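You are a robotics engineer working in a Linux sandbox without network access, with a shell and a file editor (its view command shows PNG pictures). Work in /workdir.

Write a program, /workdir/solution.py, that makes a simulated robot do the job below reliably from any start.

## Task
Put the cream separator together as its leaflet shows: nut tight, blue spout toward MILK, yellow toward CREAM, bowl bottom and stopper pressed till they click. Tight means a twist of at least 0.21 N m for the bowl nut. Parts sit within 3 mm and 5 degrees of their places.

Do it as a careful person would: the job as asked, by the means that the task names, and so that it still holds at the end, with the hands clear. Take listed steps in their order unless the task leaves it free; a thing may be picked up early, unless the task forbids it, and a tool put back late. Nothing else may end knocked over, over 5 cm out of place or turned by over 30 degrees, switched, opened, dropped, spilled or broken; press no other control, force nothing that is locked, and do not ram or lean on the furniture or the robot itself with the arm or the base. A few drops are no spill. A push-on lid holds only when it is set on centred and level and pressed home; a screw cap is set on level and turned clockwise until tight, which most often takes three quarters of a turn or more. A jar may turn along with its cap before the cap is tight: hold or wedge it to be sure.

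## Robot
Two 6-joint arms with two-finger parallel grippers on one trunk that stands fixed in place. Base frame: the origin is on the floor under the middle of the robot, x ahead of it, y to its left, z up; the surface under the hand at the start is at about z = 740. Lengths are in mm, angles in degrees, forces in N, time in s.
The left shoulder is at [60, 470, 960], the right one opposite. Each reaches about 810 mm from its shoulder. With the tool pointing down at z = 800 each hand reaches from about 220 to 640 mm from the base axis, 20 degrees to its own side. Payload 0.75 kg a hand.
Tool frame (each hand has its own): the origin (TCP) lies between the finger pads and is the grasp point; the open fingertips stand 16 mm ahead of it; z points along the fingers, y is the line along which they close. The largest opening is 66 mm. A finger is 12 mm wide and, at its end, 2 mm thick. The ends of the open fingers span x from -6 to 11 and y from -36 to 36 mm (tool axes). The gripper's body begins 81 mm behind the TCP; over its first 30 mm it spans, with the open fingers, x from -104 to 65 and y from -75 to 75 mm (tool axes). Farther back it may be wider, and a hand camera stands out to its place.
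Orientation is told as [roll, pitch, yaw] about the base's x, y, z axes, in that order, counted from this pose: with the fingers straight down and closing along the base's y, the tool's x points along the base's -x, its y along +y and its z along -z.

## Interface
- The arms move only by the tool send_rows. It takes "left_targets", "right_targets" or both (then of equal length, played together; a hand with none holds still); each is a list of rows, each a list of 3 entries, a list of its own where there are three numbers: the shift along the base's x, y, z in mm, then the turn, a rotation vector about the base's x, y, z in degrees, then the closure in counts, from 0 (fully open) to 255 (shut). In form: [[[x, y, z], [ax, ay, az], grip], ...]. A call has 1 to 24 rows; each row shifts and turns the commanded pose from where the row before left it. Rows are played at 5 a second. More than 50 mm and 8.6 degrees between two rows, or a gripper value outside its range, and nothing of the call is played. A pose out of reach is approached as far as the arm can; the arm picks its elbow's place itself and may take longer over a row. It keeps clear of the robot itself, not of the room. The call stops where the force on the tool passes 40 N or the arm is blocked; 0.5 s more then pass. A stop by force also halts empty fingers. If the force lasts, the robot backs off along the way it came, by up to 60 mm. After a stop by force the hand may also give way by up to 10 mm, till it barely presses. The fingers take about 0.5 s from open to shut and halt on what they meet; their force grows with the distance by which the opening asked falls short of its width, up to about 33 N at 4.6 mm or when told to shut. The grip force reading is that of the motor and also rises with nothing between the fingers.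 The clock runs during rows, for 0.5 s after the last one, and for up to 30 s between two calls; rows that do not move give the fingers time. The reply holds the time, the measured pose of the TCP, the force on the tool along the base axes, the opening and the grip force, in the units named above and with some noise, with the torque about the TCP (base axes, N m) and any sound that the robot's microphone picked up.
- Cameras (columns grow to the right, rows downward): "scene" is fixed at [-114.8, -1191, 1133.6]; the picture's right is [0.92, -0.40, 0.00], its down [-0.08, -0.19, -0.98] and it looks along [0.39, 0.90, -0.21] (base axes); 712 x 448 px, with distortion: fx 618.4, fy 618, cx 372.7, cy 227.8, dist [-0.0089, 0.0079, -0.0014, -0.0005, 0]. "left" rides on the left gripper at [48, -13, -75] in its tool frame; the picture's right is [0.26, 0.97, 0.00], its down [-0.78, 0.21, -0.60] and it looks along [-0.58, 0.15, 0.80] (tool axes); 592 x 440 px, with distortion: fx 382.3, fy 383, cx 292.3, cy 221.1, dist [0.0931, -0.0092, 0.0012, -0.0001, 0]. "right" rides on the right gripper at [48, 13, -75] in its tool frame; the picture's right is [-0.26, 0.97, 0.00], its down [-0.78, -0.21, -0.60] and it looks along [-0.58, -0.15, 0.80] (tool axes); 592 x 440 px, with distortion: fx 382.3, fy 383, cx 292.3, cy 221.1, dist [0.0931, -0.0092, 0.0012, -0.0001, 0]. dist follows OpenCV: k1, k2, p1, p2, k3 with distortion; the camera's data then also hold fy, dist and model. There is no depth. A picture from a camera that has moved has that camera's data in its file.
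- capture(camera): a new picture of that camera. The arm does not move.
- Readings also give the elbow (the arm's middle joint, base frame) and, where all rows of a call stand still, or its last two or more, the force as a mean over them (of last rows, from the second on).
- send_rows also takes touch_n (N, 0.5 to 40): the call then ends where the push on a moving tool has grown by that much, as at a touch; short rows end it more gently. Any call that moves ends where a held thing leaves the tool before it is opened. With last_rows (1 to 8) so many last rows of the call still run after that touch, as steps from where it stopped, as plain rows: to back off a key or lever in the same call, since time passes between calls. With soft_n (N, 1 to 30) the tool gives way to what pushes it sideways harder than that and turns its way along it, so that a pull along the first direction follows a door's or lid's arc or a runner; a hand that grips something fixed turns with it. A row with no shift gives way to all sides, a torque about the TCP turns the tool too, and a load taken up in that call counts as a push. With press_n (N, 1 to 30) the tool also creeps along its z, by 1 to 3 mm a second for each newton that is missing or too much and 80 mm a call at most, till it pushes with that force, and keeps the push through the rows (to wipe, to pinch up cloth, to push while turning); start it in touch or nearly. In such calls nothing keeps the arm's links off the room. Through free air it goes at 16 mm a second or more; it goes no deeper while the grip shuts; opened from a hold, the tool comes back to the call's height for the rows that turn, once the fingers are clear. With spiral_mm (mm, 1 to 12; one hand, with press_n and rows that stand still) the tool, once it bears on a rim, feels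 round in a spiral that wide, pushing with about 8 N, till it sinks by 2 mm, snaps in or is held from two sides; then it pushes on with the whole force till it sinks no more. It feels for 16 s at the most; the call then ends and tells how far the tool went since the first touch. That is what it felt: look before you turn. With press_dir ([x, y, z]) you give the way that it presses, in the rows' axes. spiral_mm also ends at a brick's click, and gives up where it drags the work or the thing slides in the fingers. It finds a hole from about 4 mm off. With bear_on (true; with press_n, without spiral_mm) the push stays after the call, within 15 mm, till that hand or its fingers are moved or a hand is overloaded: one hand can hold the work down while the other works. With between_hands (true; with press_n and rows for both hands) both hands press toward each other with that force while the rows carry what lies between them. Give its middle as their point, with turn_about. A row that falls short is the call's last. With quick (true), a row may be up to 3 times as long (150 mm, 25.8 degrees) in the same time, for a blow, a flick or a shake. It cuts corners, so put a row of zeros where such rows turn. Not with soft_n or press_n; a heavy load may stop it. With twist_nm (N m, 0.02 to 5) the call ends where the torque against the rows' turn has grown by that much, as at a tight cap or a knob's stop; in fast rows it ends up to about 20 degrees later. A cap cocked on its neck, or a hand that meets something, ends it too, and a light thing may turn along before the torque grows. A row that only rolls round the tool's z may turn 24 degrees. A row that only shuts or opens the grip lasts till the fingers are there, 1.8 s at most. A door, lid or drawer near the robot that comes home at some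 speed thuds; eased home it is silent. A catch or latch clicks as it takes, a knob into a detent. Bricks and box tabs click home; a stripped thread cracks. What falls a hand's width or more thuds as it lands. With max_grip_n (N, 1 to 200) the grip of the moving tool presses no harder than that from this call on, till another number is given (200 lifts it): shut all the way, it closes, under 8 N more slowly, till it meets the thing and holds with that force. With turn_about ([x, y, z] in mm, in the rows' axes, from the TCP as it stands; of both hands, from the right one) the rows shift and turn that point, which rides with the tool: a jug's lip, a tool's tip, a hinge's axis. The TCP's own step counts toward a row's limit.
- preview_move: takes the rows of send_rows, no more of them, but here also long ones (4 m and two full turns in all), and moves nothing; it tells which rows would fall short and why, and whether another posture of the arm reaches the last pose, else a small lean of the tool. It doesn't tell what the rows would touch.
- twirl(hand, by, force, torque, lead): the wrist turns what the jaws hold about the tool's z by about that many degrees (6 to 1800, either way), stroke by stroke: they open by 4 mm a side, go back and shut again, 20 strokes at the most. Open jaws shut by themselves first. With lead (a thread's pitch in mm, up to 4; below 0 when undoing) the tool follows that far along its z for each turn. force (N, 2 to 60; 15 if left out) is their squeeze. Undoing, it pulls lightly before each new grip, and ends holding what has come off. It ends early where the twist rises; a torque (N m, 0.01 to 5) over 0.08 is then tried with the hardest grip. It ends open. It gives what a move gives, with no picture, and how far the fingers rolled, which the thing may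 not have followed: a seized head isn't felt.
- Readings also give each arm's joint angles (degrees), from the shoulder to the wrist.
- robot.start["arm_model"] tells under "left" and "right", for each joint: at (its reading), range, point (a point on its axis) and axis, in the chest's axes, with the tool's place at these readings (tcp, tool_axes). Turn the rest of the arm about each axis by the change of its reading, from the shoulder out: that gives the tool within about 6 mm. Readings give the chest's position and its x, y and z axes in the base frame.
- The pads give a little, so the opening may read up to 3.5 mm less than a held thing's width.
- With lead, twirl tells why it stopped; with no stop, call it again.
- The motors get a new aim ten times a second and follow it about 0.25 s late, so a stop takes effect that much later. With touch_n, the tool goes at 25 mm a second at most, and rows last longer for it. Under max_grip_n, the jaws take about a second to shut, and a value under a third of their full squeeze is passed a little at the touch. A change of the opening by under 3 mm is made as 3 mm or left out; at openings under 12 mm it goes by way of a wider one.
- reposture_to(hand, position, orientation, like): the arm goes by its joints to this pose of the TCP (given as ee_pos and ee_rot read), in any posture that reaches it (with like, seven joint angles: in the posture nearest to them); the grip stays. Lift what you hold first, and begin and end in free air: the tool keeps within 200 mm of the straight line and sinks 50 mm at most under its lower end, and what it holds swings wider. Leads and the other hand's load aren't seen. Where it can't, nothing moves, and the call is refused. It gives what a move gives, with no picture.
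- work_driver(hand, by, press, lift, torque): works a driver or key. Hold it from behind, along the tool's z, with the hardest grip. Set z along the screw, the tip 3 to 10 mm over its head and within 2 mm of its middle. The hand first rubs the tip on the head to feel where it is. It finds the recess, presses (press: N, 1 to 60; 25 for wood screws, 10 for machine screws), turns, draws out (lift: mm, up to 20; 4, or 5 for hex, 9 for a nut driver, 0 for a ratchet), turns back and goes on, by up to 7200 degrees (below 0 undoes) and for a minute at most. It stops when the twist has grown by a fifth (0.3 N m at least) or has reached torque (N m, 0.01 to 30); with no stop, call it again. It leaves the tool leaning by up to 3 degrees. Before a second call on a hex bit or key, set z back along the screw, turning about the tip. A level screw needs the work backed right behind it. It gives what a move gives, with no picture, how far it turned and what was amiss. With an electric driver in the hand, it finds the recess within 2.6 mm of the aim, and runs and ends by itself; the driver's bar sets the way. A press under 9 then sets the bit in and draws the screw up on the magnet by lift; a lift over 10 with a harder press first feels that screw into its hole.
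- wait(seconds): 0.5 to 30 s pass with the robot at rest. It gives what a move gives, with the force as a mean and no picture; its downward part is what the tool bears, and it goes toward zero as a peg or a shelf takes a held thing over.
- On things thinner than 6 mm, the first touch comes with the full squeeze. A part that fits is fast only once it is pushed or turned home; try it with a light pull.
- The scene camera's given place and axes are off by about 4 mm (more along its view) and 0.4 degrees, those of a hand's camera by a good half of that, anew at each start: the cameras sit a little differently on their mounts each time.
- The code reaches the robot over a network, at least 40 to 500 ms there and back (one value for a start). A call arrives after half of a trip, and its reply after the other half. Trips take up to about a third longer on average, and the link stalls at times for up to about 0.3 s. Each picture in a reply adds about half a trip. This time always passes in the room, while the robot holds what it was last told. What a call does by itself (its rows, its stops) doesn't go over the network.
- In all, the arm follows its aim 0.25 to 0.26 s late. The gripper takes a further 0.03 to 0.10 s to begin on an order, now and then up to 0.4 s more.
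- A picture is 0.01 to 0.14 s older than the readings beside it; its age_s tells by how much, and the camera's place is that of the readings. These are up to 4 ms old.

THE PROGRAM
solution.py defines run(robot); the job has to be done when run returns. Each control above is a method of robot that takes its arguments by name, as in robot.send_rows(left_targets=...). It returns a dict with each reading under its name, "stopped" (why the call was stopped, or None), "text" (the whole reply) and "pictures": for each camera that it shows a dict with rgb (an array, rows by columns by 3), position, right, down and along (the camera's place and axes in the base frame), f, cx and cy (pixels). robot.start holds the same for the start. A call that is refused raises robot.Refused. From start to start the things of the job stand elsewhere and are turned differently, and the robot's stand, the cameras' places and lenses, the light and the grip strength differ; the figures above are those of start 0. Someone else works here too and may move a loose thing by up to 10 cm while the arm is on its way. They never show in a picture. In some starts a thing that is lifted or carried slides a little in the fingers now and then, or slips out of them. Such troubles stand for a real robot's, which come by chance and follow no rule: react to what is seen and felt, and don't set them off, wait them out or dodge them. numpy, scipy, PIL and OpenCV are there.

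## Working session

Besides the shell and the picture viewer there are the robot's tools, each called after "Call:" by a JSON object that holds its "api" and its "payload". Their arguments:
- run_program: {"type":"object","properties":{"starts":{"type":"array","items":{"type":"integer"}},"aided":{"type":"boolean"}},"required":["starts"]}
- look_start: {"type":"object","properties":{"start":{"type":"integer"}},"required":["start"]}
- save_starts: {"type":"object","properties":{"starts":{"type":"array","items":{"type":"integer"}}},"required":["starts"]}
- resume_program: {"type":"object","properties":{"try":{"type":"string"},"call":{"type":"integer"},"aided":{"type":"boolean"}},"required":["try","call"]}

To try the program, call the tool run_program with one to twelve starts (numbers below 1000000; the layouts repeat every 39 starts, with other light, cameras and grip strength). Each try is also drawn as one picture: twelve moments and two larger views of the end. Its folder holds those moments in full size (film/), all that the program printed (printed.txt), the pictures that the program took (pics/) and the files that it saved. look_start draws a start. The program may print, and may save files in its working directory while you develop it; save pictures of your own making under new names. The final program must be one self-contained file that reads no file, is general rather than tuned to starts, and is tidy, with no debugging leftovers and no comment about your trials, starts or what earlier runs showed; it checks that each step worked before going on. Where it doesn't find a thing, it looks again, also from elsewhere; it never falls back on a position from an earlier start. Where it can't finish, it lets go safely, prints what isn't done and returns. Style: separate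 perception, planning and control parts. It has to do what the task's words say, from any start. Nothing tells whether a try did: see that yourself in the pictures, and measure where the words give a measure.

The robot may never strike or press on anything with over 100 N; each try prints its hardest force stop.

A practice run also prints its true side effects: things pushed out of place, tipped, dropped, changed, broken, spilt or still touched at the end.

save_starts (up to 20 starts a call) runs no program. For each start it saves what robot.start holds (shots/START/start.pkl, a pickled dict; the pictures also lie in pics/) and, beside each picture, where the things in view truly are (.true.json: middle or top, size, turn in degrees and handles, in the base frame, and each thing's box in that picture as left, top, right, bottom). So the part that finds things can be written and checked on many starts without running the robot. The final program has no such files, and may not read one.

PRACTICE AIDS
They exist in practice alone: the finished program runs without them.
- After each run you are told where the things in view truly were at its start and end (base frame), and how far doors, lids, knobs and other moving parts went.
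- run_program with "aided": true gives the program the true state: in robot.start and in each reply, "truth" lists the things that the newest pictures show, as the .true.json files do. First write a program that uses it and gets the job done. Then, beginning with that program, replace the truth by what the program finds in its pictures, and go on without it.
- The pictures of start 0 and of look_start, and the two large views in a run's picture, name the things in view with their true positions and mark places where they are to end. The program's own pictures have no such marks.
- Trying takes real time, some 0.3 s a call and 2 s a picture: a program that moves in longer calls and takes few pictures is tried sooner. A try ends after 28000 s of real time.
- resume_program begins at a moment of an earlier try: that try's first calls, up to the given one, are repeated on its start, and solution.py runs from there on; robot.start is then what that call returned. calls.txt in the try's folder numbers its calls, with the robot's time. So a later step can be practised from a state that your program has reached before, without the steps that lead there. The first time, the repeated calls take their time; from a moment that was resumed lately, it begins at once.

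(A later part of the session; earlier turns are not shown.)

```bash
cd /workdir; cat src/25_* 
```

```text
# ======================================================================================
# Perception: finding the parts, and the arms' errors with them
# ======================================================================================

@dataclass(frozen=True)
class Kind:
    """How a thing is known: by its clearest circles, and by the colour along one more; each is (radius, height).

    Support is the share of its contour that has to show for it to be found, again the share for finding it again.
    """
    count: int
    circles: tuple
    paint: tuple
    colour: object = lambda r, g, b: True
    support: float = 0.55
    again: float = 0.44


KINDS = {
    "base": Kind(1, ((48, 66), (50.1, 57.9), (55.9, 57.9), (11.9, 68.9)), (53, 58), lambda r, g, b: b < r),
    "bottom": Kind(1, ((35.8, 19), (37.7, 16), (43, 8), (43, 0)), (25, 19), lambda r, g, b: g > 0.7 * r),
    "ring": Kind(1, ((38.3, 9.3), (43.4, 9.3)), (41, 4.9), lambda r, g, b: g < 0.6 * r),
    "disc": Kind(4, ((32.9, 0), (13.5, 22), (10.4, 22)), (26, 6.3)),
    "hood": Kind(1, ((41.9, 33.9), (18, 65), (10.6, 65)), (31, 43.5), lambda r, g, b: g > 0.65 * r),
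    "nut": Kind(1, ((15.8, 14), (6.1, 14)), (11, 14), lambda r, g, b: b < 0.66 * r, support=0.5, again=0.39),
    "blue": Kind(1, ((45.8, 65), (49.1, 65), (54.9, 58)), (52.5, 58), lambda r, g, b: b > 0.95 * r),
    "yellow": Kind(1, ((45.8, 53), (49.1, 53), (54.9, 46)), (52.5, 46), lambda r, g, b: b < 0.8 * g and g > 0.65 * r),
    "chamber": Kind(1, ((55, 12.9), (27.1, 39), (25.4, 39)), (42, 13), lambda r, g, b: b > 0.45 * r),
    "float": Kind(1, ((22, 9.7), (22, 0), (5.9, 24)), (15, 9.8), lambda r, g, b: g < 0.62 * r),
    "can": Kind(1, ((64.9, 78), (62.4, 78)), (25, 16)),
    "holder": Kind(1, ((24, 22), (6.6, 22)), (15, 22), lambda r, g, b: g > 0.58 * r),
    "stopper": Kind(1, (), (9.3, 78), lambda r, g, b: r < 130, support=0.46, again=0.3),
}

ALL_ROUND = np.arange(0, 360, 0.25) * DEG
KNOB = 78.0
STOPPER_RESTS = ((9.5, 91.3), (17.0, 84.5))
LYING_STOPPER = Shape(edges=[[(x0 - KNOB, side * r0, 0), (x1 - KNOB, side * r1, 0)] for side in (-1, 1)
                             for r0, x0, r1, x1 in ((9.2, 87, 9.2, 68), (4, 66, 4, 21), (6, 14, 6, 4), (0, 88, 8, 88))])


def circle_points(radius, z, count=24):
    angles = np.linspace(0, 2 * np.pi, count, endpoint=False)
    return np.c_[radius * np.cos(angles), radius * np.sin(angles), np.full(count, z)]


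def axis_difference(a, b):
    """The twist that nudges b's origin and axis onto a's."""
    return np.concatenate([a[..., :3, 3] - b[..., :3, 3], np.cross(b[..., :3, 2], a[..., :3, 2])], axis=-1)


class Thing:
    """A thing at one place, with what is known of that place beforehand and the sightings of it there."""

    def __init__(self, kind, at, doubt):
        self.kind, self.shape = kind, SHAPES[kind]
        self.pose, self.anchor, self.doubt = at, at, doubt
        self.sightings = []
        self.votes = np.zeros(len(ALL_ROUND))
        self.placed = False

    @classmethod
    def on_table(cls, kind, at):
        if kind == "stopper":
            level = aimed(at, unit(at[:3, 2] * [1, 1, 0]))
            return cls(kind, pose(np.r_[at[:2, 3], TABLE + 10], level), spread(50, 3, 5, 20))
        upright = pose(np.r_[at[:2, 3], TABLE + (4.5 if kind == "ring" else 0)], aimed(at, UP))
        return cls(kind, upright, spread(50, 5, 1) if kind == "ring" else spread(50, 0.1, 0.05))

    @property
    def place(self):
        return self.pose[:3, 3]

    @property
    def evidence(self):
        return np.inf if self.placed else sum((seen.support - 0.4) * seen.share for seen in self.sightings)

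    @property
    def paleness(self):
        """Blue over red: low for brass, high for steel."""
        ratios = [seen.colour[2] / seen.colour[0] for seen in self.sightings if seen.colour is not None]
        return np.median(ratios or [1.0])

    @property
    def turn_unknown(self):
        return bool(self.shape.boxes) and self.votes.max() < 0.3

    def shown_in(self, picture):
        return any(seen.q is picture.q for seen in self.sightings)

    def orient(self, picture, others):
        """Turns the thing about its axis to where its boxes fit the pictures so far best."""
        self.votes += np.maximum(picture.turn_scores(self.shape, pose(self.place), ALL_ROUND, others), 0) ** 2
        self.pose = pose(self.place, turn(2, ALL_ROUND[self.votes.argmax()]))


def stopper_guesses(picture, plan):
    """Poses of a lying stopper whose knob would be one of the dark, colourless spots."""
    red, _, blue = cv2.split(cv2.GaussianBlur(picture.rgb, (0, 0), 1.5))
    dull = np.clip((190 - red - 2 * np.abs(red - blue)) / 70, 0, 1) * np.clip(6 * blue / (red + 1) - 1.6, 0, 1)
    dull = plan.at_height(sample(dull * picture.usable, plan.pixels), 12)
    spot, around = (cv2.GaussianBlur(dull, (0, 0), size / plan.cell) for size in (4, 14))
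    points, directions = LYING_STOPPER.contour(np.zeros(3), 4)
    tries = twist_grid(steps(6, 1.5), steps(6, 1.5), about_z=np.arange(0, 360, 2.5) * DEG)
    for place in plan.peaks(spot - around, 0.15, 4):
        poses = nudged(pose(np.r_[place, TABLE + 12]), tries)
        scores = picture.agreement(points, directions, poses)
        scores += 0.6 * sample(spot, (poses[:, :2, 3] - plan.corner) / plan.cell)
        for height, tilt in STOPPER_RESTS if scores.max() > 0.45 else ():
            knob = poses[scores.argmax()]
            knob = nudged(knob, np.r_[(knob[:3, 3] - plan.eye) * (12 - height) / plan.height, 0, 0, 0])
            yield from knob @ turn(2, steps(6, 3) * DEG) @ turn(1, tilt * DEG) @ shift(z=-KNOB)


def detect(picture, kinds, rough, known=()):
    """The things of these kinds that stand on the table in the picture, as (kind, sighting).

    With rough, the camera's pose is still some millimetres and degrees off.
    """
    plan, found = Plan(picture), []
    for kind in kinds:
        looks, shape = KINDS[kind], SHAPES[kind]
        if kind == "stopper":
            guesses, doubt, tries = stopper_guesses(picture, plan), spread(5, 8, 3, 5) if rough else spread(5, 1.5, 1.5, 5), None
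        else:
            score = np.mean([plan.circle(*circle) for circle in looks.circles], axis=0)
            guesses = [Thing.on_table(kind, pose(np.r_[place, 0])).pose
                       for place in plan.peaks(score, 0.17, looks.count + 2)]
            doubt = spread(5, 8, 3) if rough else spread(5, 5 if kind == "ring" else 1.5, 0.7)
        for guess in guesses:
            if kind != "stopper":
                ray = (guess[:3, 3] - plan.eye) / -plan.height
                tries = twist_grid(*[steps(1.5, 1.5)] * 2, steps(12 if rough else 4.5 * (kind == "ring"), 1.5))
                tries[:, :2] += tries[:, 2:3] * ray[:2]
            seen = picture.fit(shape, guess, doubt, tries, known, boxes=False)
            if seen is not None and seen.support > looks.support:
                seen.colour = picture.colour(apply(seen.pose, circle_points(*looks.paint)))
                if seen.colour is not None and looks.colour(*seen.colour):
                    found.append((kind, seen))
    accepted, standing = [], list(known)
    for kind, seen in sorted(found, key=lambda f: -f[1].support - 0.002 * SHAPES[f[0]].radius):
        points, _, share = picture.contour(SHAPES[kind], seen.pose, 6, standing, boxes=False)
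        points = apply(seen.pose, points)
        if share > 0.4 and all(np.percentile(other.shape.distance(apply(inverse(other.pose), points)), 10) > 0
                               for other in standing):
            accepted.append((kind, seen))
            standing.append(Thing(kind, seen.pose, None))
    return accepted


def ink_blueness(base, middle, pictures):
    """Above 0 for a blue word about this heading on the base's wall, below for a brown one, 0 if none is seen."""
    angles, heights = np.meshgrid(middle + steps(16, 0.25) * DEG, np.arange(19, 25.5, 0.25))
    word = base.place + np.dstack([50.1 * np.cos(angles), 50.1 * np.sin(angles), heights])
    outwards = np.array([np.cos(middle), np.sin(middle), 0])
    for picture in sorted(pictures, key=lambda p: -unit(p.eye[:3, 3] - word[0, 64]) @ outwards):
        if (unit(picture.eye[:3, 3] - word[0, 64]) @ outwards > 0.3
                and picture.shows(word[::5, ::8].reshape(-1, 3), [base]).mean() > 0.9):
            tones = np.log(sample(picture.rgb, picture.pixels(word)) + 5)
            red, _, blue = cv2.split(tones - cv2.blur(tones, (31, 1)))
            if np.median(tones[..., 1] - tones[..., 0]) > -0.45 and red.std() > 0.05:
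                return 1 - (red * blue).sum() / (red * red).sum()
    return 0.0


def milk_heading(base, pictures):
    """The way that the label's blue word, MILK, points: square to the line of the tabs. None if it isn't seen."""
    line = heading(base.pose[:3, 0])
    for front in (line, line + np.pi):
        inks = [ink_blueness(base, front + side * 26 * DEG, pictures) for side in (1, -1)]
        note("inks", front=front / DEG, inks=inks)
        if abs(inks[0] - inks[1]) > 0.35:
            return front + np.sign(inks[0] - inks[1]) * np.pi / 2
    return None


def find_held(picture, held):
    """Sights a part in the hand near its last pose there, or where it may have slid or swung to between the pads."""
    hand = picture.camera.model.hand_pose(picture.q)
    pads = hand @ shift(z=-6)
    slides = nudged(np.eye(4), np.vstack([twist_grid(steps(8, 1), 0, np.arange(-4, 11), 0, steps(24, 1.5) * DEG),
                                          twist_grid(0, 0, np.arange(-2, 7), steps(14, 1) * DEG, steps(9, 1.5) * DEG)]))
    poses = pads @ slides @ inverse(pads) @ held.pose
    points, directions, _ = picture.contour(held.shape, held.pose, 12, (), boxes=False)
    guesses = held.pose, poses[picture.agreement(points, directions, poses).argmax()]
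    found = [picture.fit(held.shape, guess, spread(3, 3, 4, 0.01), twist_grid(*[steps(reach, 0.75)] * 3), boxes=False)
             for guess, reach in zip(guesses, (3, 1.5))]
    scores = [0 if seen is None else seen.support - doubt for seen, doubt in zip(found, (0, 0.03))]
    seen = found[np.argmax(scores)]
    note("held", scores=np.array(scores), moved=seen and axis_difference(seen.pose, held.pose), draw=(picture, [(held.shape, seen.pose)] if seen else []))
    if max(scores) < 0.36:
        return None
    if held.shape.boxes and (turned := picture.turned_to_fit(held.shape, seen.pose, 20 * DEG)) is not None:
        note("held nozzle", off=difference(turned, held.pose))
        seen.relative = inverse(picture.eye) @ turned
    return seen


def find_near(picture, thing, others, reach, rise):
    """A part as the picture shows it at its seat, or up to reach beside and rise above that; or None."""
    beside = [steps(reach, 0.75)] * 2
    if thing.kind == "stopper":
        fits = [(spread(2, 3, 2), twist_grid(*beside, (0, 3), *[steps(4, 0.8) * DEG] * 2), 0)]
    else:
        fits = [(spread(2, 0.3, 0.2), twist_grid(*beside), 0),
                (spread(2, 3, 2), twist_grid(*beside, np.arange(-1.5, rise, 0.75)), 0.03)]
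    if thing.kind == "ring":
        fits.append((spread(2, 2, 3), twist_grid(*[steps(6, 1)] * 2, (3, 5, 7), *[steps(9, 3) * DEG] * 2), 0.03))
    best, least = None, 0.4
    for doubt, tries, handicap in fits:
        seen = picture.fit(thing.shape, thing.pose, doubt, tries, others, boxes=False)
        note("near", support=seen and seen.support, share=seen and seen.share, off=seen and axis_difference(seen.pose, thing.pose))
        if seen is not None and seen.support - handicap > least and seen.pose[2, 3] > thing.place[2] - 3.5:
            best, least = seen, seen.support - handicap
    if best is None or (thing.kind == "ring" and best.share < 0.45):
        return None
    colour = picture.colour(apply(best.pose, circle_points(*KINDS[thing.kind].paint)), others)
    if colour is not None and not KINDS[thing.kind].colour(*colour):
        return None
    at = picture.turned_to_fit(thing.shape, best.pose) if thing.shape.boxes else best.pose
    return None if at is None else Thing(thing.kind, at, None)


def find_in_stack(pictures, thing, others):
    """The pose of a part with play as pictures of the whole stack show it, or None."""
    fits = [picture.fit(thing.shape, thing.pose, spread(2, 0.3, 0.2), twist_grid(*[steps(4.5, 0.75)] * 2), others,
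                        boxes=False) for picture in pictures]
    note("stack", kind=thing.kind, s=[seen and (round(seen.support, 2), round(seen.share, 2), (seen.pose - thing.pose)[:3, 3].round(1)) for seen in fits])
    places = [seen.pose[:2, 3] for seen in fits if seen is not None and seen.support > 0.42]
    if not places:
        return None
    at = pose(np.r_[np.mean(places, axis=0), thing.place[2]], thing.pose)
    facing = max(pictures, key=lambda picture: picture.eye[:3, 3] @ at[:3, 0])
    return facing.turned_to_fit(thing.shape, at) if thing.shape.boxes else at


def find_leaflet(base, pictures):
    """The leaflet that stands behind the base, by its foot and its slanting sides."""
    at = pose(base.place + [200, 0, 0])
    for edges, tries in (([[(0, -170, 1), (0, 170, 1)]], twist_grid(steps(70, 2), about_z=steps(12, 0.5) * DEG)),
                         ([[(0, y, 1), (80, y, 158)] for y in (-210, 210)], twist_grid(y=steps(90, 2)))):
        poses = nudged(at, tries)
        contour = Shape(edges=edges).contour(np.zeros(3), 8)
        at = poses[sum(np.maximum(picture.agreement(*contour, poses), 0) ** 2 for picture in pictures).argmax()]
    return Thing("leaflet", at, None)


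class Scene:
    """What stands where. Every sighting also serves to work out the arms' errors.

    Former things no longer stand where they were sighted. Odds tell, over the table, where to look for a missing one.
    """

    FLOOR = np.diag(spread(0.2, 0.3, 0.25, 0.25) ** 2)
    GRID = twist_grid(np.arange(230, 760, 25), np.arange(-720, 460, 25), TABLE + 5)[:, :3]

    def __init__(self, cameras):
        self.cameras = cameras
        self.things = []
        self.former = []
        self.fixtures = []
        self.in_hand = None
        self.odds = np.ones(len(self.GRID))

    def all_of(self, kind):
        return [thing for thing in self.things if thing.kind == kind]

    def loose(self, kind):
        return [thing for thing in self.all_of(kind) if not thing.placed]

    def remove(self, thing):
        if thing in self.things:
            self.things.remove(thing)
            self.former.append(thing)

    def add_loose(self, thing):
        thing.anchor, thing.doubt = thing.pose, spread(3, 3, 5)
        self.things.append(thing)

    def suspect(self, place):
        """Something has gone astray near this place."""
        distance = np.linalg.norm((self.GRID - place)[:, :2], axis=1)
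        self.odds += 4 * np.exp(-(distance / 110) ** 2) + 0.5 * np.exp(-distance / 200)

    def likeliest_spot(self):
        """Among or near the known things, but not under one of them."""
        outline = self.outline()
        odds = self.odds * [np.exp(min(cv2.pointPolygonTest(outline, p[:2], True) + 30, 0) / 25) for p in self.GRID]
        for thing in self.things + self.fixtures:
            local = apply(inverse(thing.pose), self.GRID)
            covered = np.linalg.norm(local[:, :2], axis=1) < thing.shape.girth + 10
            odds[(covered & (thing.kind != "stopper")) | (thing.shape.distance(local) < 10)] = 0
        distance = np.linalg.norm(self.GRID[:, None] - self.GRID, axis=2)
        return self.GRID[(np.exp(-(distance / 45) ** 2) @ odds).argmax()]

    def outline(self):
        """The hull of all places where things have stood."""
        return cv2.convexHull(np.array([thing.place[:2] for thing in self.things + self.former], np.float32))

    def rule_out(self, spot):
        self.odds *= 1 - 0.7 * np.exp(-(np.linalg.norm(self.GRID - spot, axis=1) / 60) ** 2)

    def _expected(self, kind):
        return KINDS[kind].count - (kind == self.in_hand)

    def missing(self):
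        return [kind for kind in KINDS if len(self.all_of(kind)) < self._expected(kind)]

    def _keep_best(self):
        self.things = [thing for kind in KINDS
                       for thing in sorted(self.all_of(kind), key=lambda t: -t.evidence)[:self._expected(kind)]]

    def _take_in(self, picture, kinds, rough=False):
        """Adds the things of these kinds that the picture shows."""
        known = [thing for thing in self.things if thing.placed or thing.kind not in kinds]
        for kind, seen in detect(picture, kinds, rough, known):
            reach = 10 if not rough else 45 if KINDS[kind].count > 1 else 90
            near = [thing for thing in self.loose(kind) if np.linalg.norm((thing.place - seen.pose[:3, 3])[:2]) < reach]
            if not near:
                near.append(Thing.on_table(kind, seen.pose))
                self.things += near
            if not near[0].shown_in(picture):
                near[0].sightings.append(seen)

    def _sight(self, picture, thing, held):
        """Fits a thing near where it is thought to be; None where it is out of view."""
        middle = apply(inverse(picture.eye) @ thing.pose, np.array([0, 0, thing.shape.height / 2]))
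        if not (40 < middle[2] < 450 and np.hypot(*middle[:2]) < middle[2] + thing.shape.radius):
            return None
        others = [other for other in [*self.things, *held] if other is not thing
                  and np.linalg.norm(other.place - thing.place) < 350]
        seen = picture.fit(thing.shape, thing.pose, spread(3, 2, 1, 3), twist_grid(*[steps(3, 0.75)] * 2), others,
                           boxes=False)
        if seen is not None:
            seen.colour = picture.colour(apply(seen.pose, circle_points(*KINDS[thing.kind].paint)), others)
        return seen

    def _note_view(self, picture):
        """Takes from a picture which way nozzles and tabs point, and which parts of the table have been seen."""
        for thing in self.things:
            if thing.shape.boxes and thing.shown_in(picture):
                thing.orient(picture, [other for other in self.things if other is not thing
                                       and np.linalg.norm(other.place - thing.place) < 200])
        near = np.linalg.norm(self.GRID - picture.eye[:3, 3], axis=1) < 480
        seen = picture.shows(self.GRID[near], self.things)
        around = np.mean([picture.shows(self.GRID[near] + off) for off in circle_points(40, 10, 8)], axis=0)
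        self.odds[near] *= 1 - 0.85 * seen * around ** 4

    def survey(self, pictures):
        """Finds all things anew: first roughly, then with the arms' errors known from that."""
        for rough in (True, True, False):
            self.things, self.former = [], []
            for picture in pictures:
                self._take_in(picture, KINDS, rough)
            self._keep_best()
            self.adjust(12)
        for picture in pictures:
            self._note_view(picture)

    def update(self, picture, held=()):
        """Sights the known things, drops those that should show in the picture but don't, and adds missing ones."""
        for thing in [thing for thing in self.things if thing.sightings or not thing.placed]:
            seen, needed = self._sight(picture, thing, held), KINDS[thing.kind].again
            if seen is not None and seen.share > 0.15 and seen.support > needed:
                thing.sightings.append(seen)
            elif seen is not None and seen.share > 0.6 and seen.support < 0.75 * needed and not thing.placed:
                note("gone", kind=thing.kind, s=seen.support, share=seen.share, draw=(picture, [(thing.shape, thing.pose)]))
                self.remove(thing)
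                self.suspect(thing.place)
        if self.missing():
            self._take_in(picture, self.missing())
            self._keep_best()
        self.adjust()
        self._note_view(picture)

    def renew(self, thing):
        """The thing, moved to its last sighting if the earlier ones don't agree with that."""
        seen = thing.sightings[-1]
        if np.linalg.norm(axis_difference(seen.pose, thing.pose) * [1, 1, 0, 40, 40, 0]) < 2:
            return thing
        moved = Thing(thing.kind, aimed(pose(seen.pose[:3, 3], thing.pose), seen.pose[:3, 2]), thing.doubt)
        moved.anchor, moved.sightings, moved.votes = thing.anchor, [thing.sightings.pop()], thing.votes
        self.remove(thing)
        self.things.append(moved)
        self.adjust()
        return moved

    def adjust(self, rounds=4):
        """Fits the arms' errors and the things' poses to all sightings."""
        things = [thing for thing in self.things + self.former if thing.sightings]
        size = len(ArmModel.SPREAD)
        first = size * len(self.cameras)
        prior = 1 / np.concatenate([ArmModel.SPREAD] * len(self.cameras) + [t.doubt for t in things]) ** 2
        for done in range(rounds):
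            normal = np.diag(prior)
            pull = -prior * np.concatenate([camera.model.errors for camera in self.cameras]
                                           + [axis_difference(t.pose, t.anchor) for t in things])
            for n, camera in enumerate(self.cameras):
                pairs = [(k, seen) for k, thing in enumerate(things) for seen in thing.sightings
                         if seen.camera is camera]
                if not pairs:
                    continue
                q = np.array([seen.q for _, seen in pairs])
                poses = camera.model.hand_pose(q) @ np.array([seen.in_hand for _, seen in pairs])
                twists = camera.model.error_twists(q)
                twists[..., :3] += np.cross(twists[..., 3:], poses[:, None, :3, 3])
                for (k, seen), at, twist in zip(pairs, poses, twists):
                    miss = axis_difference(at, things[k].pose)
                    weight = seen.weight @ np.linalg.inv(3 * np.eye(6) + self.FLOOR @ seen.weight)
                    weight = weight / (1 + miss @ weight @ miss / (12 * 3.0 ** max(rounds - 5 - done, 0)))
                    rows = np.c_[twist.T, -np.eye(6)]
                    columns = np.r_[n * size:(n + 1) * size, first + 6 * k:first + 6 * k + 6]
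                    normal[np.ix_(columns, columns)] += rows.T @ weight @ rows
                    pull[columns] -= rows.T @ weight @ miss
            step = np.linalg.solve(normal, pull)
            for camera, change in zip(self.cameras, step[:first].reshape(-1, size)):
                camera.model.errors += change
            for thing, change in zip(things, step[first:].reshape(-1, 6)):
                axis = thing.pose[:3, 2]
                thing.pose = nudged(thing.pose, np.r_[change[:3], change[3:] - (change[3:] @ axis) * axis])
```

```bash
cd /workdir; cat src/30_* 
```

```text
# ======================================================================================
# Planning: grips, views and routes
# ======================================================================================

@dataclass(frozen=True)
class Grip:
    """How a part is taken: by its wall at a radius, or (radius 0) across its axis.

    The fingertips go down to the height tip and the fingers' middle crosses the part at the height middle.
    The hand comes in with the opening wide, finds the part to measure width, and lets go with narrow.
    It may lean by the tilts, and stand askew to a lying part by up to skew, in degrees.
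    """
    radius: float
    tip: float
    middle: float
    width: float
    wide: float
    narrow: float
    tilts: tuple = (0, 5, -5, 10, -10, 15, -15, 20, -20, 25, 30, 35, 40, 45)
    skew: float = 0


GRIPS = {
    "bottom": Grip(0, 42, 54, 19.8, 44, 36),
    "ring": Grip(40.85, 1.2, 3.5, 5.1, 22, 13),
    "disc": Grip(0, 15.8, 19, 27, 48, 38),
    "hood": Grip(0, 55.5, 60.5, 36, 56, 48),
    "nut": Grip(0, 3.5, 8.5, 31.6, 52, 44),
    "blue": Grip(47.7, 59.4, 62.7, 3.8, 22, 10),
    "yellow": Grip(47.7, 47, 50.5, 3.8, 22, 12),
    "chamber": Grip(0, 21, 30, 55.2, 66, 66),
    "float": Grip(0, 12, 18, 11.8, 32, 20),
    "can": Grip(0, 18.5, 24, 22, 35, 30, (0, 5, -5, 10, -10, 15)),
    "stopper": Grip(0, 4.5, KNOB, 18.4, 34, 30, (40, 45, 50, 55, 60, 65, 70, 80, 90, 100, 110, 120)),
}
SPARE_GRIPS = {
    "blue": [Grip(47.7, 60.5, 63, 3.8, 11, 10)],
    "can": [Grip(63.65, 60, 70, 2.5, 24, 14)],
    "stopper": [Grip(0, 4.5, 54, 8, 24, 20, (90, 105, 115, 125)),
                Grip(0, 4.5, 34, 8, 24, 20, (55, 65, 75, 90)),
                Grip(0, 4.5, 44, 8, 33, 20, (60, 75, 90, 105, 115, 125), 45),
                Grip(0, 4.5, 83, 18.4, 29, 30, (55, 65, 75, 90, 105, 115, 125), 30)],
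}

TURNS = np.arange(0, 360, 10) * DEG
FROM_NOZZLE = np.array([0, 15, -15, 30, -30, 45, -45, 90, -90, 135, -135, 180]) * DEG
APPROACH = 60.0


@dataclass(eq=False)
class Hold:
    """The hand's pose on a part."""
    cost: float
    hand: np.ndarray
    grip: Grip


@cache
def holds(kind):
    ways = [(grip, tilt * DEG) for grip in [GRIPS[kind], *SPARE_GRIPS.get(kind, ())] for tilt in grip.tilts]
    if kind == "stopper":
        return [Hold(abs(tilt - 50 * DEG) / (30 * DEG) if grip is GRIPS[kind] else 2 + abs(tilt - 90 * DEG) / (30 * DEG),
                     shift(z=grip.middle) @ pointing_down(0, tilt) @ turn(2, roll) @ shift(z=grip.tip), grip)
                for grip, tilt in ways for roll in (0, np.pi)]
    found = []
    for grip, tilt in ways:
        depth = (grip.middle - grip.tip - 3.0 * abs(np.sin(tilt))) / np.cos(tilt)
        for side in (1, -1) if grip.radius else (0,):
            hand = shift(0, side * grip.radius, grip.middle) @ pointing_down(0, tilt) @ shift(z=depth)
            cost = abs(tilt) / (25 * DEG) + (tilt / (20 * DEG)) ** 2 + 6 * (grip is not GRIPS[kind])
            for angle in FROM_NOZZLE if SHAPES[kind].boxes else [0]:
                found.append(Hold(cost + min(abs(angle) / (35 * DEG), 1) ** 2,
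                                  turn(2, angle - side * np.pi / 2) @ hand, grip))
    return found


def hold_turns(kind, at):
    """The turns about a part's axis that leave a hold the same hold, and bring the hand from above."""
    if SHAPES[kind].boxes:
        return np.eye(4)[None]
    return turn(2, TURNS if at[2, 2] > 0.5 else heading(at[2, :2]) + np.pi + steps(30, 5) * DEG)


@cache
def hand_points(opening):
    """Points over the fingers, the camera and the gripper's body, and the room that each needs about it."""
    levels = np.array([0, 0.04, 0.08, 0.13, 0.2, 0.3, 0.4, 0.55, 0.7, 0.85, 1, 1.25])[:, None, None]
    fingers = np.concatenate([tip + (root - tip) * levels for tip, root in finger_corners(opening)])
    fingers = np.concatenate([fingers, (fingers + np.roll(fingers, 1, axis=1)) / 2]).reshape(-1, 3)
    rail = twist_grid([-27, -5, 17], np.linspace(-69, 69, 8), [-94, -116])[:, :3]
    housing = twist_grid(np.linspace(-101, -45, 4), [-17, 0, 17], [-114, -132, -148])[:, :3]
    camera = twist_grid([35, 50], [-14, 0, 14], -99)[:, :3]
    wrist = twist_grid(z=[-145, -168, -192, -216])[:, :3]
    groups = fingers, rail, housing, camera, wrist
    return np.vstack(groups), np.repeat([0.0, 8, 8, 14, 44], [len(group) for group in groups])


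@cache
def part_points(kind):
    shape = SHAPES[kind]
    points = [circle_points(r, z, int(8 + r / 3)) for r, z in shape.outline[:-1]]
    return np.vstack(points + [box.points for box in shape.boxes])


def resting(kind, at):
    """The pose in which a part rests on the table when it is set down from this one."""
    if kind != "stopper":
        return pose(np.r_[at[:2, 3], TABLE], aimed(at, UP))
    if at[2, 3] < TABLE + 20 and abs(at[2, 2]) < 0.2:
        return at
    return pose(np.r_[at[:2, 3], TABLE + 10.5], aimed(at, unit(at[:3, 2] * [1, 1, 0] + [1e-6, 0, 0])))


def lifted(hand, at, height):
    """The hand's pose once it has lifted a part from a pose: straight up, or a lying one partly towards the wrist."""
    way = UP - hand[..., :3, 2] * (at[2, 2] < 0.5)
    moved = hand.copy()
    moved[..., :3, 3] += height * way / way[..., 2:]
    return moved


def strain(model, q):
    """The cost of postures: high near a joint's end and with the forearm rolled, infinite out of reach."""
    room = model.room(q) / DEG
    cost = np.maximum(1 - room / 22, 0) ** 2 * 3 + np.nan_to_num(q[..., 3] / (75 * DEG)) ** 2
    return np.where(room > 4, cost + np.nan_to_num(q[..., 5] / (200 * DEG)) ** 2, np.inf)


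def cheapest(costs, extra):
    """The index and total of the least cost, where extra(index) is worked out only while it can matter."""
    best, least = None, np.inf
    for index in np.argsort(costs):
        if costs[index] >= least:
            break
        total = costs[index] + extra(index)
        if total < least:
            best, least = index, total
    return best, least


def squeeze(gap, least, ample):
    """The cost of passing something by this gap."""
    return np.inf if gap < least else 3 * max(1 - (gap - least) / (ample - least), 0) ** 2


def closely(gap):
    """What a gap counts as where the fingers are meant to come close."""
    return np.minimum(5.5 + 4 * gap, gap + 8)


@dataclass(eq=False)
class Goal:
    """Where a part is to go, from how far above it comes down, and by how much it is turned clockwise there."""
    pose: np.ndarray
    above: float
    sweep: float = 0.0


@dataclass
class Carry:
    """One arm's way to take a part to a goal: the hand's poses on the part as it lies and as it ends."""
    cost: float
    side: str
    grip: Grip
    pick: np.ndarray
    place: np.ndarray


class Planner:
    """Plans among a set of things. A load is a held part's kind and its pose in the hand frame."""

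    def __init__(self, cameras, things):
        self.cameras = cameras
        self.things = list(things)
        self.ends = {}

    def changed(self, without=(), added=()):
        return Planner(self.cameras, [thing for thing in self.things if thing not in without] + list(added))

    def gaps(self, side, q, opening, load=None, close=()):
        """For each posture, the least distance of arm and load from anything. The close things may come nearer."""
        model = self.cameras[side].model
        points, needs = hand_points(round(opening))
        if load is not None:
            carried = apply(load[1], part_points(load[0]))
            points, needs = np.vstack([points, carried]), np.r_[needs, np.zeros(len(carried))]
        forearm = apply(model.frames(q)[3], twist_grid(z=-np.arange(40, 280, 40))[:, :3])
        points = np.concatenate([apply(model.hand_pose(q), points), forearm], axis=1)
        needs = np.r_[needs, np.full(forearm.shape[1], 40.0)]
        x, y, z = np.moveaxis(points, -1, 0)
        gaps = np.minimum(closely(z - TABLE) if close else z - TABLE, np.maximum(x - 175, z - 836))
        gaps = np.minimum(gaps, np.maximum(np.hypot(x - model.shoulder[0], np.abs(y) - abs(model.shoulder[1])) - 95,
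                                           z - 1010))
        for thing in self.things:
            middle = apply(thing.pose, np.array([0, 0, thing.shape.height / 2]))
            reach = np.hypot(thing.shape.radius, thing.shape.height / 2) + 40 + needs
            near = ((points - middle) ** 2).sum(axis=-1) < reach ** 2
            if near.any():
                distance = thing.shape.distance(apply(inverse(thing.pose), points[near]))
                gaps[near] = np.minimum(gaps[near], closely(distance) if thing in close else distance)
        return (gaps - needs).min(axis=1)

    def _best_turn(self, side, part, hands, costs, moves, opening, close):
        """The cheapest of these poses of the hand on a part, where the hand also makes the moves from it."""
        model = self.cameras[side].model
        q = model.joints(np.stack([move(part @ hands) for move in moves], axis=1))
        smooth = np.abs(np.diff(q, axis=1)).max(axis=(1, 2)) < 60 * DEG
        costs = np.where(smooth, costs + strain(model, q).max(axis=1), np.inf)
        index, cost = cheapest(costs, lambda k: squeeze(self.gaps(side, q[k], opening, close=close).min(), 4, 9))
        return (None if index is None else hands[index]), cost

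    def _skewed(self, stopper, grip):
        """Turns of a hold on a lying stopper, and their costs: the closing fingers swing it square to them."""
        middle = shift(*apply(stopper.pose, grip.middle * UP))

        def room(poses):
            points = apply(poses, part_points("stopper"))
            return np.array([other.shape.distance(apply(inverse(other.pose), points)).min()
                             for other in self.things if other is not stopper])

        turns, costs, needed = [], [], np.minimum(room(stopper.pose) - 1.5, 3)
        for skew in steps(grip.skew, 15) * DEG:
            swung = about(middle, skew * np.array([0.5, 1])) @ stopper.pose
            if (room(swung) > needed).all():
                turns.append(inverse(stopper.pose) @ swung[1] @ hold_turns("stopper", stopper.pose))
                costs.append(np.full(len(turns[-1]), abs(skew) / (30 * DEG)))
        return np.concatenate(turns), np.concatenate(costs)

    def pick(self, side, thing, hold):
        turns, costs = hold_turns(thing.kind, thing.pose), 0
        if hold.grip.skew:
            turns, costs = self._skewed(thing, hold.grip)
        moves = [lambda hand: lifted(hand, thing.pose, 20)]
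        moves += [lambda hand, back=back: hand @ shift(z=-back) for back in (0, 15, 35, APPROACH)]
        close = [thing] + [other for other in self.things if other.kind == "rest" and thing.kind == "ring"
                           or other.placed and thing.place[2] > TABLE + 40]
        return self._best_turn(side, thing.pose, turns @ hold.hand, costs, moves, hold.grip.wide, close)

    def place(self, side, kind, goal, hold):
        moves = [lambda hand, up=up: shift(z=up * goal.above) @ hand for up in (1, 0.6, 0.3, 0)]
        turned = about(goal.pose, -goal.sweep / 2)
        moves += [lambda hand: turned @ hand @ shift(z=-20), lambda hand: turned @ turned @ hand @ shift(z=-45)]
        moves += [lambda hand: turned @ turned @ hand] if goal.sweep else []
        close = [thing for thing in self.things if thing.placed] + [Thing(kind, goal.pose, None)]
        return self._best_turn(side, goal.pose, hold_turns(kind, goal.pose) @ hold.hand, 0, moves, hold.grip.narrow, close)

    def carry(self, thing, goal, sides=HANDS):
        """The best way for one arm to take the thing to the goal, or None."""
        options = list(itertools.product(sides, holds(thing.kind)))
        rest = self.changed(without=[thing])
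        if thing not in self.things:
            self.things.append(thing)
        plan = {thing: lambda side, hold: self.pick(side, thing, hold),
                goal: lambda side, hold: rest.place(side, thing.kind, goal, hold)}
        carries = {}

        def extra(index):
            side, hold = options[index]
            for end in sorted(plan, key=lambda end: (end, side, hold) not in self.ends):
                if (end, side, hold) not in self.ends:
                    self.ends[end, side, hold] = plan[end](side, hold)
                if self.ends[end, side, hold][0] is None:
                    return np.inf
            (pick, pick_cost), (place, place_cost) = (self.ends[end, side, hold] for end in plan)
            carries[index] = Carry(hold.cost + pick_cost + place_cost, side, hold.grip, pick, place)
            return pick_cost + place_cost

        return carries.get(cheapest([hold.cost for _, hold in options], extra)[0])

    def pick_cost(self, thing):
        """The cost of the best way to take the thing at all."""
        options = list(itertools.product(HANDS, holds(thing.kind)))
        return cheapest([hold.cost for _, hold in options], lambda k: self.pick(options[k][0], thing, options[k][1])[1])[1]

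    def free_spots(self, thing, area):
        """Poses in which the thing could be set down within the area's outline, well clear of all else."""
        x, y = (np.arange(low, high, 30.0) for low, high in zip(area.min(axis=(0, 1)), area.max(axis=(0, 1))))
        places = [np.r_[p, TABLE] for p in itertools.product(x, y) if cv2.pointPolygonTest(area, p, False) > 0]
        lying = resting(thing.kind, thing.pose)
        centred = shift(*-apply(lying, thing.shape.height / 2 * UP)[:2], -TABLE) @ lying
        turns = TURNS[::3] if thing.shape.boxes or thing.kind == "stopper" else np.zeros(1)
        spots = (np.array([pose(place) for place in places])[:, None] @ turn(2, turns) @ centred).reshape(-1, 4, 4)
        points, room = apply(spots, part_points(thing.kind)), np.full(len(spots), np.inf)
        for other in self.things:
            if other is not thing:
                room = np.minimum(room, other.shape.distance(apply(inverse(other.pose), points)).min(axis=1))
                room[np.linalg.norm((spots[:, :3, 3] - other.place)[:, :2], axis=1) < other.shape.girth] = 0
        return spots[room > 22], room[room > 22]

    def _ease(self, side, kind, poses):
        """A quick guess, with nothing in the way, at the cost of taking hold of a part at each of these poses."""
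        model = self.cameras[side].model
        hands = np.array([hold.hand for hold in holds(kind)])
        costs = np.array([hold.cost for hold in holds(kind)])
        if kind == "stopper":
            poses = poses @ turn(2, np.arctan2(poses[:, 2, 1], poses[:, 2, 0]) + np.pi)
        elif SHAPES[kind].boxes:
            hands, costs = hands[costs < 6], costs[costs < 6]
        else:
            hands, costs = (turn(2, TURNS[::3])[:, None] @ hands).reshape(-1, 4, 4), np.tile(costs, len(TURNS[::3]))
        return (strain(model, model.joints(poses[:, None] @ hands @ shift(z=-APPROACH))) + costs).min(axis=1)

    def relay(self, thing, goal, area, later):
        """The best spot to set a thing down, from where it can go to the goal by the later planner.

        Returns the cost of both ways, the spot and the carry to it; or None.
        """
        spots, room = self.changed(added=later.things).free_spots(thing, area)
        ease = {side: self._ease(side, thing.kind, spots) for side in HANDS}
        first = {side: self._ease(side, thing.kind, thing.pose[None])[0] for side in HANDS}
        second = {side: self._ease(side, thing.kind, goal.pose[None])[0] if thing.kind != "stopper" else 0
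                  for side in HANDS}
        guess = (np.min([ease[side] + first[side] for side in HANDS], axis=0)
                 + np.min([ease[side] + second[side] for side in HANDS], axis=0)
                 + 2 * np.maximum(1 - room / 90, 0) + np.linalg.norm(spots[:, :3, 3] - thing.place, axis=1) / 600)
        later, found = later.changed(without=[thing]), []
        for attempt in range(14):
            index = guess.argmin()
            if not np.isfinite(guess[index]) or (found and attempt > 3):
                break
            spot, moved = Goal(spots[index], 35), Thing(thing.kind, spots[index], None)
            guess += 2.5 * np.exp(-(np.linalg.norm((spots - spot.pose)[:, :3] * [40, 40, 40, 1], axis=(1, 2)) / 70) ** 2)
            onward = later.carry(moved, goal)
            later.things.remove(moved)
            there = onward and self.carry(thing, spot)
            if there:
                found.append((there.cost + onward.cost, spot, there))
        return min(found, key=lambda option: option[0], default=None)

    def refuge(self, side, held, in_hand, grip, area):
        """A spot where a held thing can be set down as it is held, and the hand's pose on it there."""
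        hold = Hold(0, inverse(in_hand), grip)
        spots, room = self.free_spots(held, area)
        places = {}

        def extra(index):
            places[index], cost = self.place(side, held.kind, Goal(spots[index], 35), hold)
            return cost

        index, _ = cheapest(np.linalg.norm(spots[:, :3, 3] - held.place, axis=1) / 100 - np.minimum(room, 60) / 20, extra)
        if index is None:
            raise Trouble("there is no spot to set the part down")
        return Goal(spots[index], 35), places[index]

    def stroke(self, nut):
        """The side, the hand's pose on the nut and the clockwise sweep from it of the best stroke for screwing."""
        options = []
        for side, hold in itertools.product(HANDS, holds("nut")):
            model, hands = self.cameras[side].model, turn(2, -np.r_[TURNS, TURNS]) @ hold.hand
            q = model.joints(nut.pose @ hands)
            costs = np.maximum(strain(model, q), strain(model, model.joints(nut.pose @ hands @ shift(z=-45))))
            costs[1:] += np.where(np.abs(np.diff(q, axis=0)).max(axis=1) < 25 * DEG, 0, np.inf)
            options += [(hold.cost + costs[k:k + count + 1].max() + 20 / count, side, hands[k], TURNS[count],
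                         q[k:k + count + 1:2]) for k in range(len(TURNS)) for count in (18, 14, 10, 6)]
        close = [thing for thing in self.things if thing.placed]
        index, _ = cheapest([option[0] for option in options], lambda k: squeeze(
            self.gaps(options[k][1], options[k][4], GRIPS["nut"].narrow, close=close).min(), 4, 9))
        if index is None:
            raise Trouble("no arm can turn the nut")
        return options[index][1:4]

    def poke(self, top, close, yaws=TURNS, onward=np.eye(4)):
        """The side and the pose in which the shut fingers come down on a point, and can make the onward move from it."""
        options = []
        for side, tilt in itertools.product(HANDS, np.arange(-40, 75, 5) * DEG):
            model = self.cameras[side].model
            hands = pose(top) @ pointing_down(yaws, tilt) @ shift(x=-4 * np.sign(tilt))
            q = model.joints(np.stack([hands, shift(z=35) @ hands, onward @ hands], axis=1))
            costs = np.where(np.abs(q[:, 2] - q[:, 0]).max(axis=1) < 90 * DEG, strain(model, q).max(axis=1), np.inf)
            options += zip(costs + min(abs(tilt) / (15 * DEG), abs(tilt) / (45 * DEG) + 2) ** 2, [side] * len(q), hands, q)
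        others = self.changed(without=close)

        def extra(index):
            _, side, _, q = options[index]
            return (squeeze(self.gaps(side, q[:2], 0, close=close).min(), 2, 7)
                    + squeeze(others.gaps(side, q, 0).min(), 6, 14))

        index, _ = cheapest([option[0] for option in options], extra)
        if index is None:
            raise Trouble("no arm can bring its fingers there")
        return options[index][1:3]

    def swivel(self, spout, angle):
        """The side, and the hand's poses along an arc on which the shut fingers push a nozzle round by an angle."""
        way = np.sign(angle) * np.arange(0, 20, 0.1) * DEG
        beside = apply(spout.pose @ turn(2, -way[150]), np.array([90, 0, spout.shape.height - 28]))
        side, hand = self.poke(beside, [spout], onward=about(spout.pose, angle + way[80]))
        points = apply(inverse(spout.pose) @ about(spout.pose, way) @ hand, hand_points(0)[0])
        sweep = angle + way[(spout.shape.distance(points).min(axis=1) < 0).argmax()]
        return side, about(spout.pose, np.linspace(0, sweep, int(abs(sweep) / (2.5 * DEG)) + 2)) @ hand

    def route(self, side, start, end, opening, load=None):
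        """Postures that lead from start to end clear of everything: the shortest way through a net of postures."""
        model, ends = self.cameras[side].model, np.array([start, end])
        hands, tight = model.hand_pose(ends), self.gaps(side, ends, opening, load)

        def margins(q):
            away = np.linalg.norm(model.hand_pose(q)[:, None, :3, 3] - hands[:, :3, 3], axis=2)
            return self.gaps(side, q, opening, load) - np.minimum((tight + 0.25 * away - 2).min(axis=1), 24)

        scatter = np.random.default_rng(0)
        vias = np.vstack([
            [self._raised(model, hand, lift, tuck) for hand in hands for lift in (30, 70, 130) for tuck in (1, 0.8)],
            start + (end - start) * scatter.uniform(-0.1, 1.1, (250, 1))
            + scatter.normal([0, -10, -5, 0, 0, 0], [10, 20, 20, 5, 20, 5], (250, 6)) * DEG])
        vias = vias[model.room(vias) > 4 * DEG]
        nodes = np.vstack([ends, vias[margins(vias) > 0]])
        ways = (nodes[:, None] - nodes) * [3, 3, 2, 1, 1, 0.7]
        costs, checked = np.linalg.norm(ways, axis=2) + 0.2, set()
        while len(checked) < 1500:
            onward, path = dijkstra(costs, indices=1, return_predecessors=True)[1], [0]
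            while path[-1] != 1 and onward[0] >= 0:
                path.append(onward[path[-1]])
            legs = [leg for leg in zip(path, path[1:]) if leg not in checked]
            if not legs:
                break
            for a, b in legs:
                q = np.linspace(nodes[a], nodes[b], int(np.abs(ways[a, b]).max() / (4 * DEG)) + 2)
                costs[a, b] = costs[b, a] = costs[a, b] + 4 * squeeze(margins(q).min(), -10, 0)
                checked |= {(a, b), (b, a)}
        if legs or path[-1] != 1:
            raise Trouble(f"the {side} arm has no clear way")
        return nodes[path[1:]]

    @staticmethod
    def _raised(model, hand, lift, tuck):
        """The posture with the hand raised, and drawn in as far as asked or needed."""
        wrist = apply(hand, np.array([0, 0, -model.tool - FINGERTIPS[2, 3]])) - model.shoulder
        height = wrist[2] + lift
        out = np.hypot(*wrist[:2])
        farthest = np.sqrt(max(max(np.linalg.norm(wrist), 575) ** 2 - height ** 2, 0))
        scale = min(max(tuck, min(270 / out, 1)), farthest / out)
        return model.joints(shift(*(wrist[:2] * (scale - 1)), height - wrist[2]) @ hand)

    def view(self, postures, point, distance, shun=(), side_on=UP):
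        """The side and posture for a good look at a point, from the arms' postures; not from near the shunned places."""
        options = []
        for side, start in postures.items():
            camera = self.cameras[side]
            lens = camera.mount[:3, 3]
            ray = unit([-10, 0, 0] - lens)
            facing = inverse(aimed(np.eye(4), -ray))
            slants = np.array([np.eye(4)] + [turn(2, a) @ turn(1, s * DEG) for a in TURNS[::4] for s in (15, 30, 50)])
            frames = (pose(point) @ slants @ shift(z=distance))[:, None] @ turn(2, TURNS[::2])
            frames = frames.reshape(-1, 4, 4)
            q = camera.model.joints(frames @ facing @ pose(-lens))
            costs = strain(camera.model, q) + 12 * (1 - frames[:, :3, 2] @ side_on) + 0.3 * np.abs(q - start).sum(axis=1)
            for place in shun:
                costs += 3 * np.exp(-((frames[:, :3, 3] - place) ** 2).sum(axis=1) / 90 ** 2)
            options += [(cost, side, posture, frame[:3, 3]) for cost, posture, frame in zip(costs, q, frames)
                        if np.isfinite(cost)]
        patch = point + np.vstack([circle_points(25, 0, 8), np.zeros(3)])

        def extra(index):
            _, side, q, eye = options[index]
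            hidden = np.zeros(len(patch), bool)
            for thing in self.things:
                local = inverse(thing.pose)
                if 20 < np.linalg.norm((thing.place - point)[:2]) < 200:
                    hidden |= thing.shape.hides(apply(local, patch), apply(local, eye))
            return 5 * hidden.mean() + squeeze(self.gaps(side, q[None], 66)[0], 15, 30)

        index, _ = cheapest([option[0] for option in options], extra)
        return None if index is None else options[index][1:3]
```

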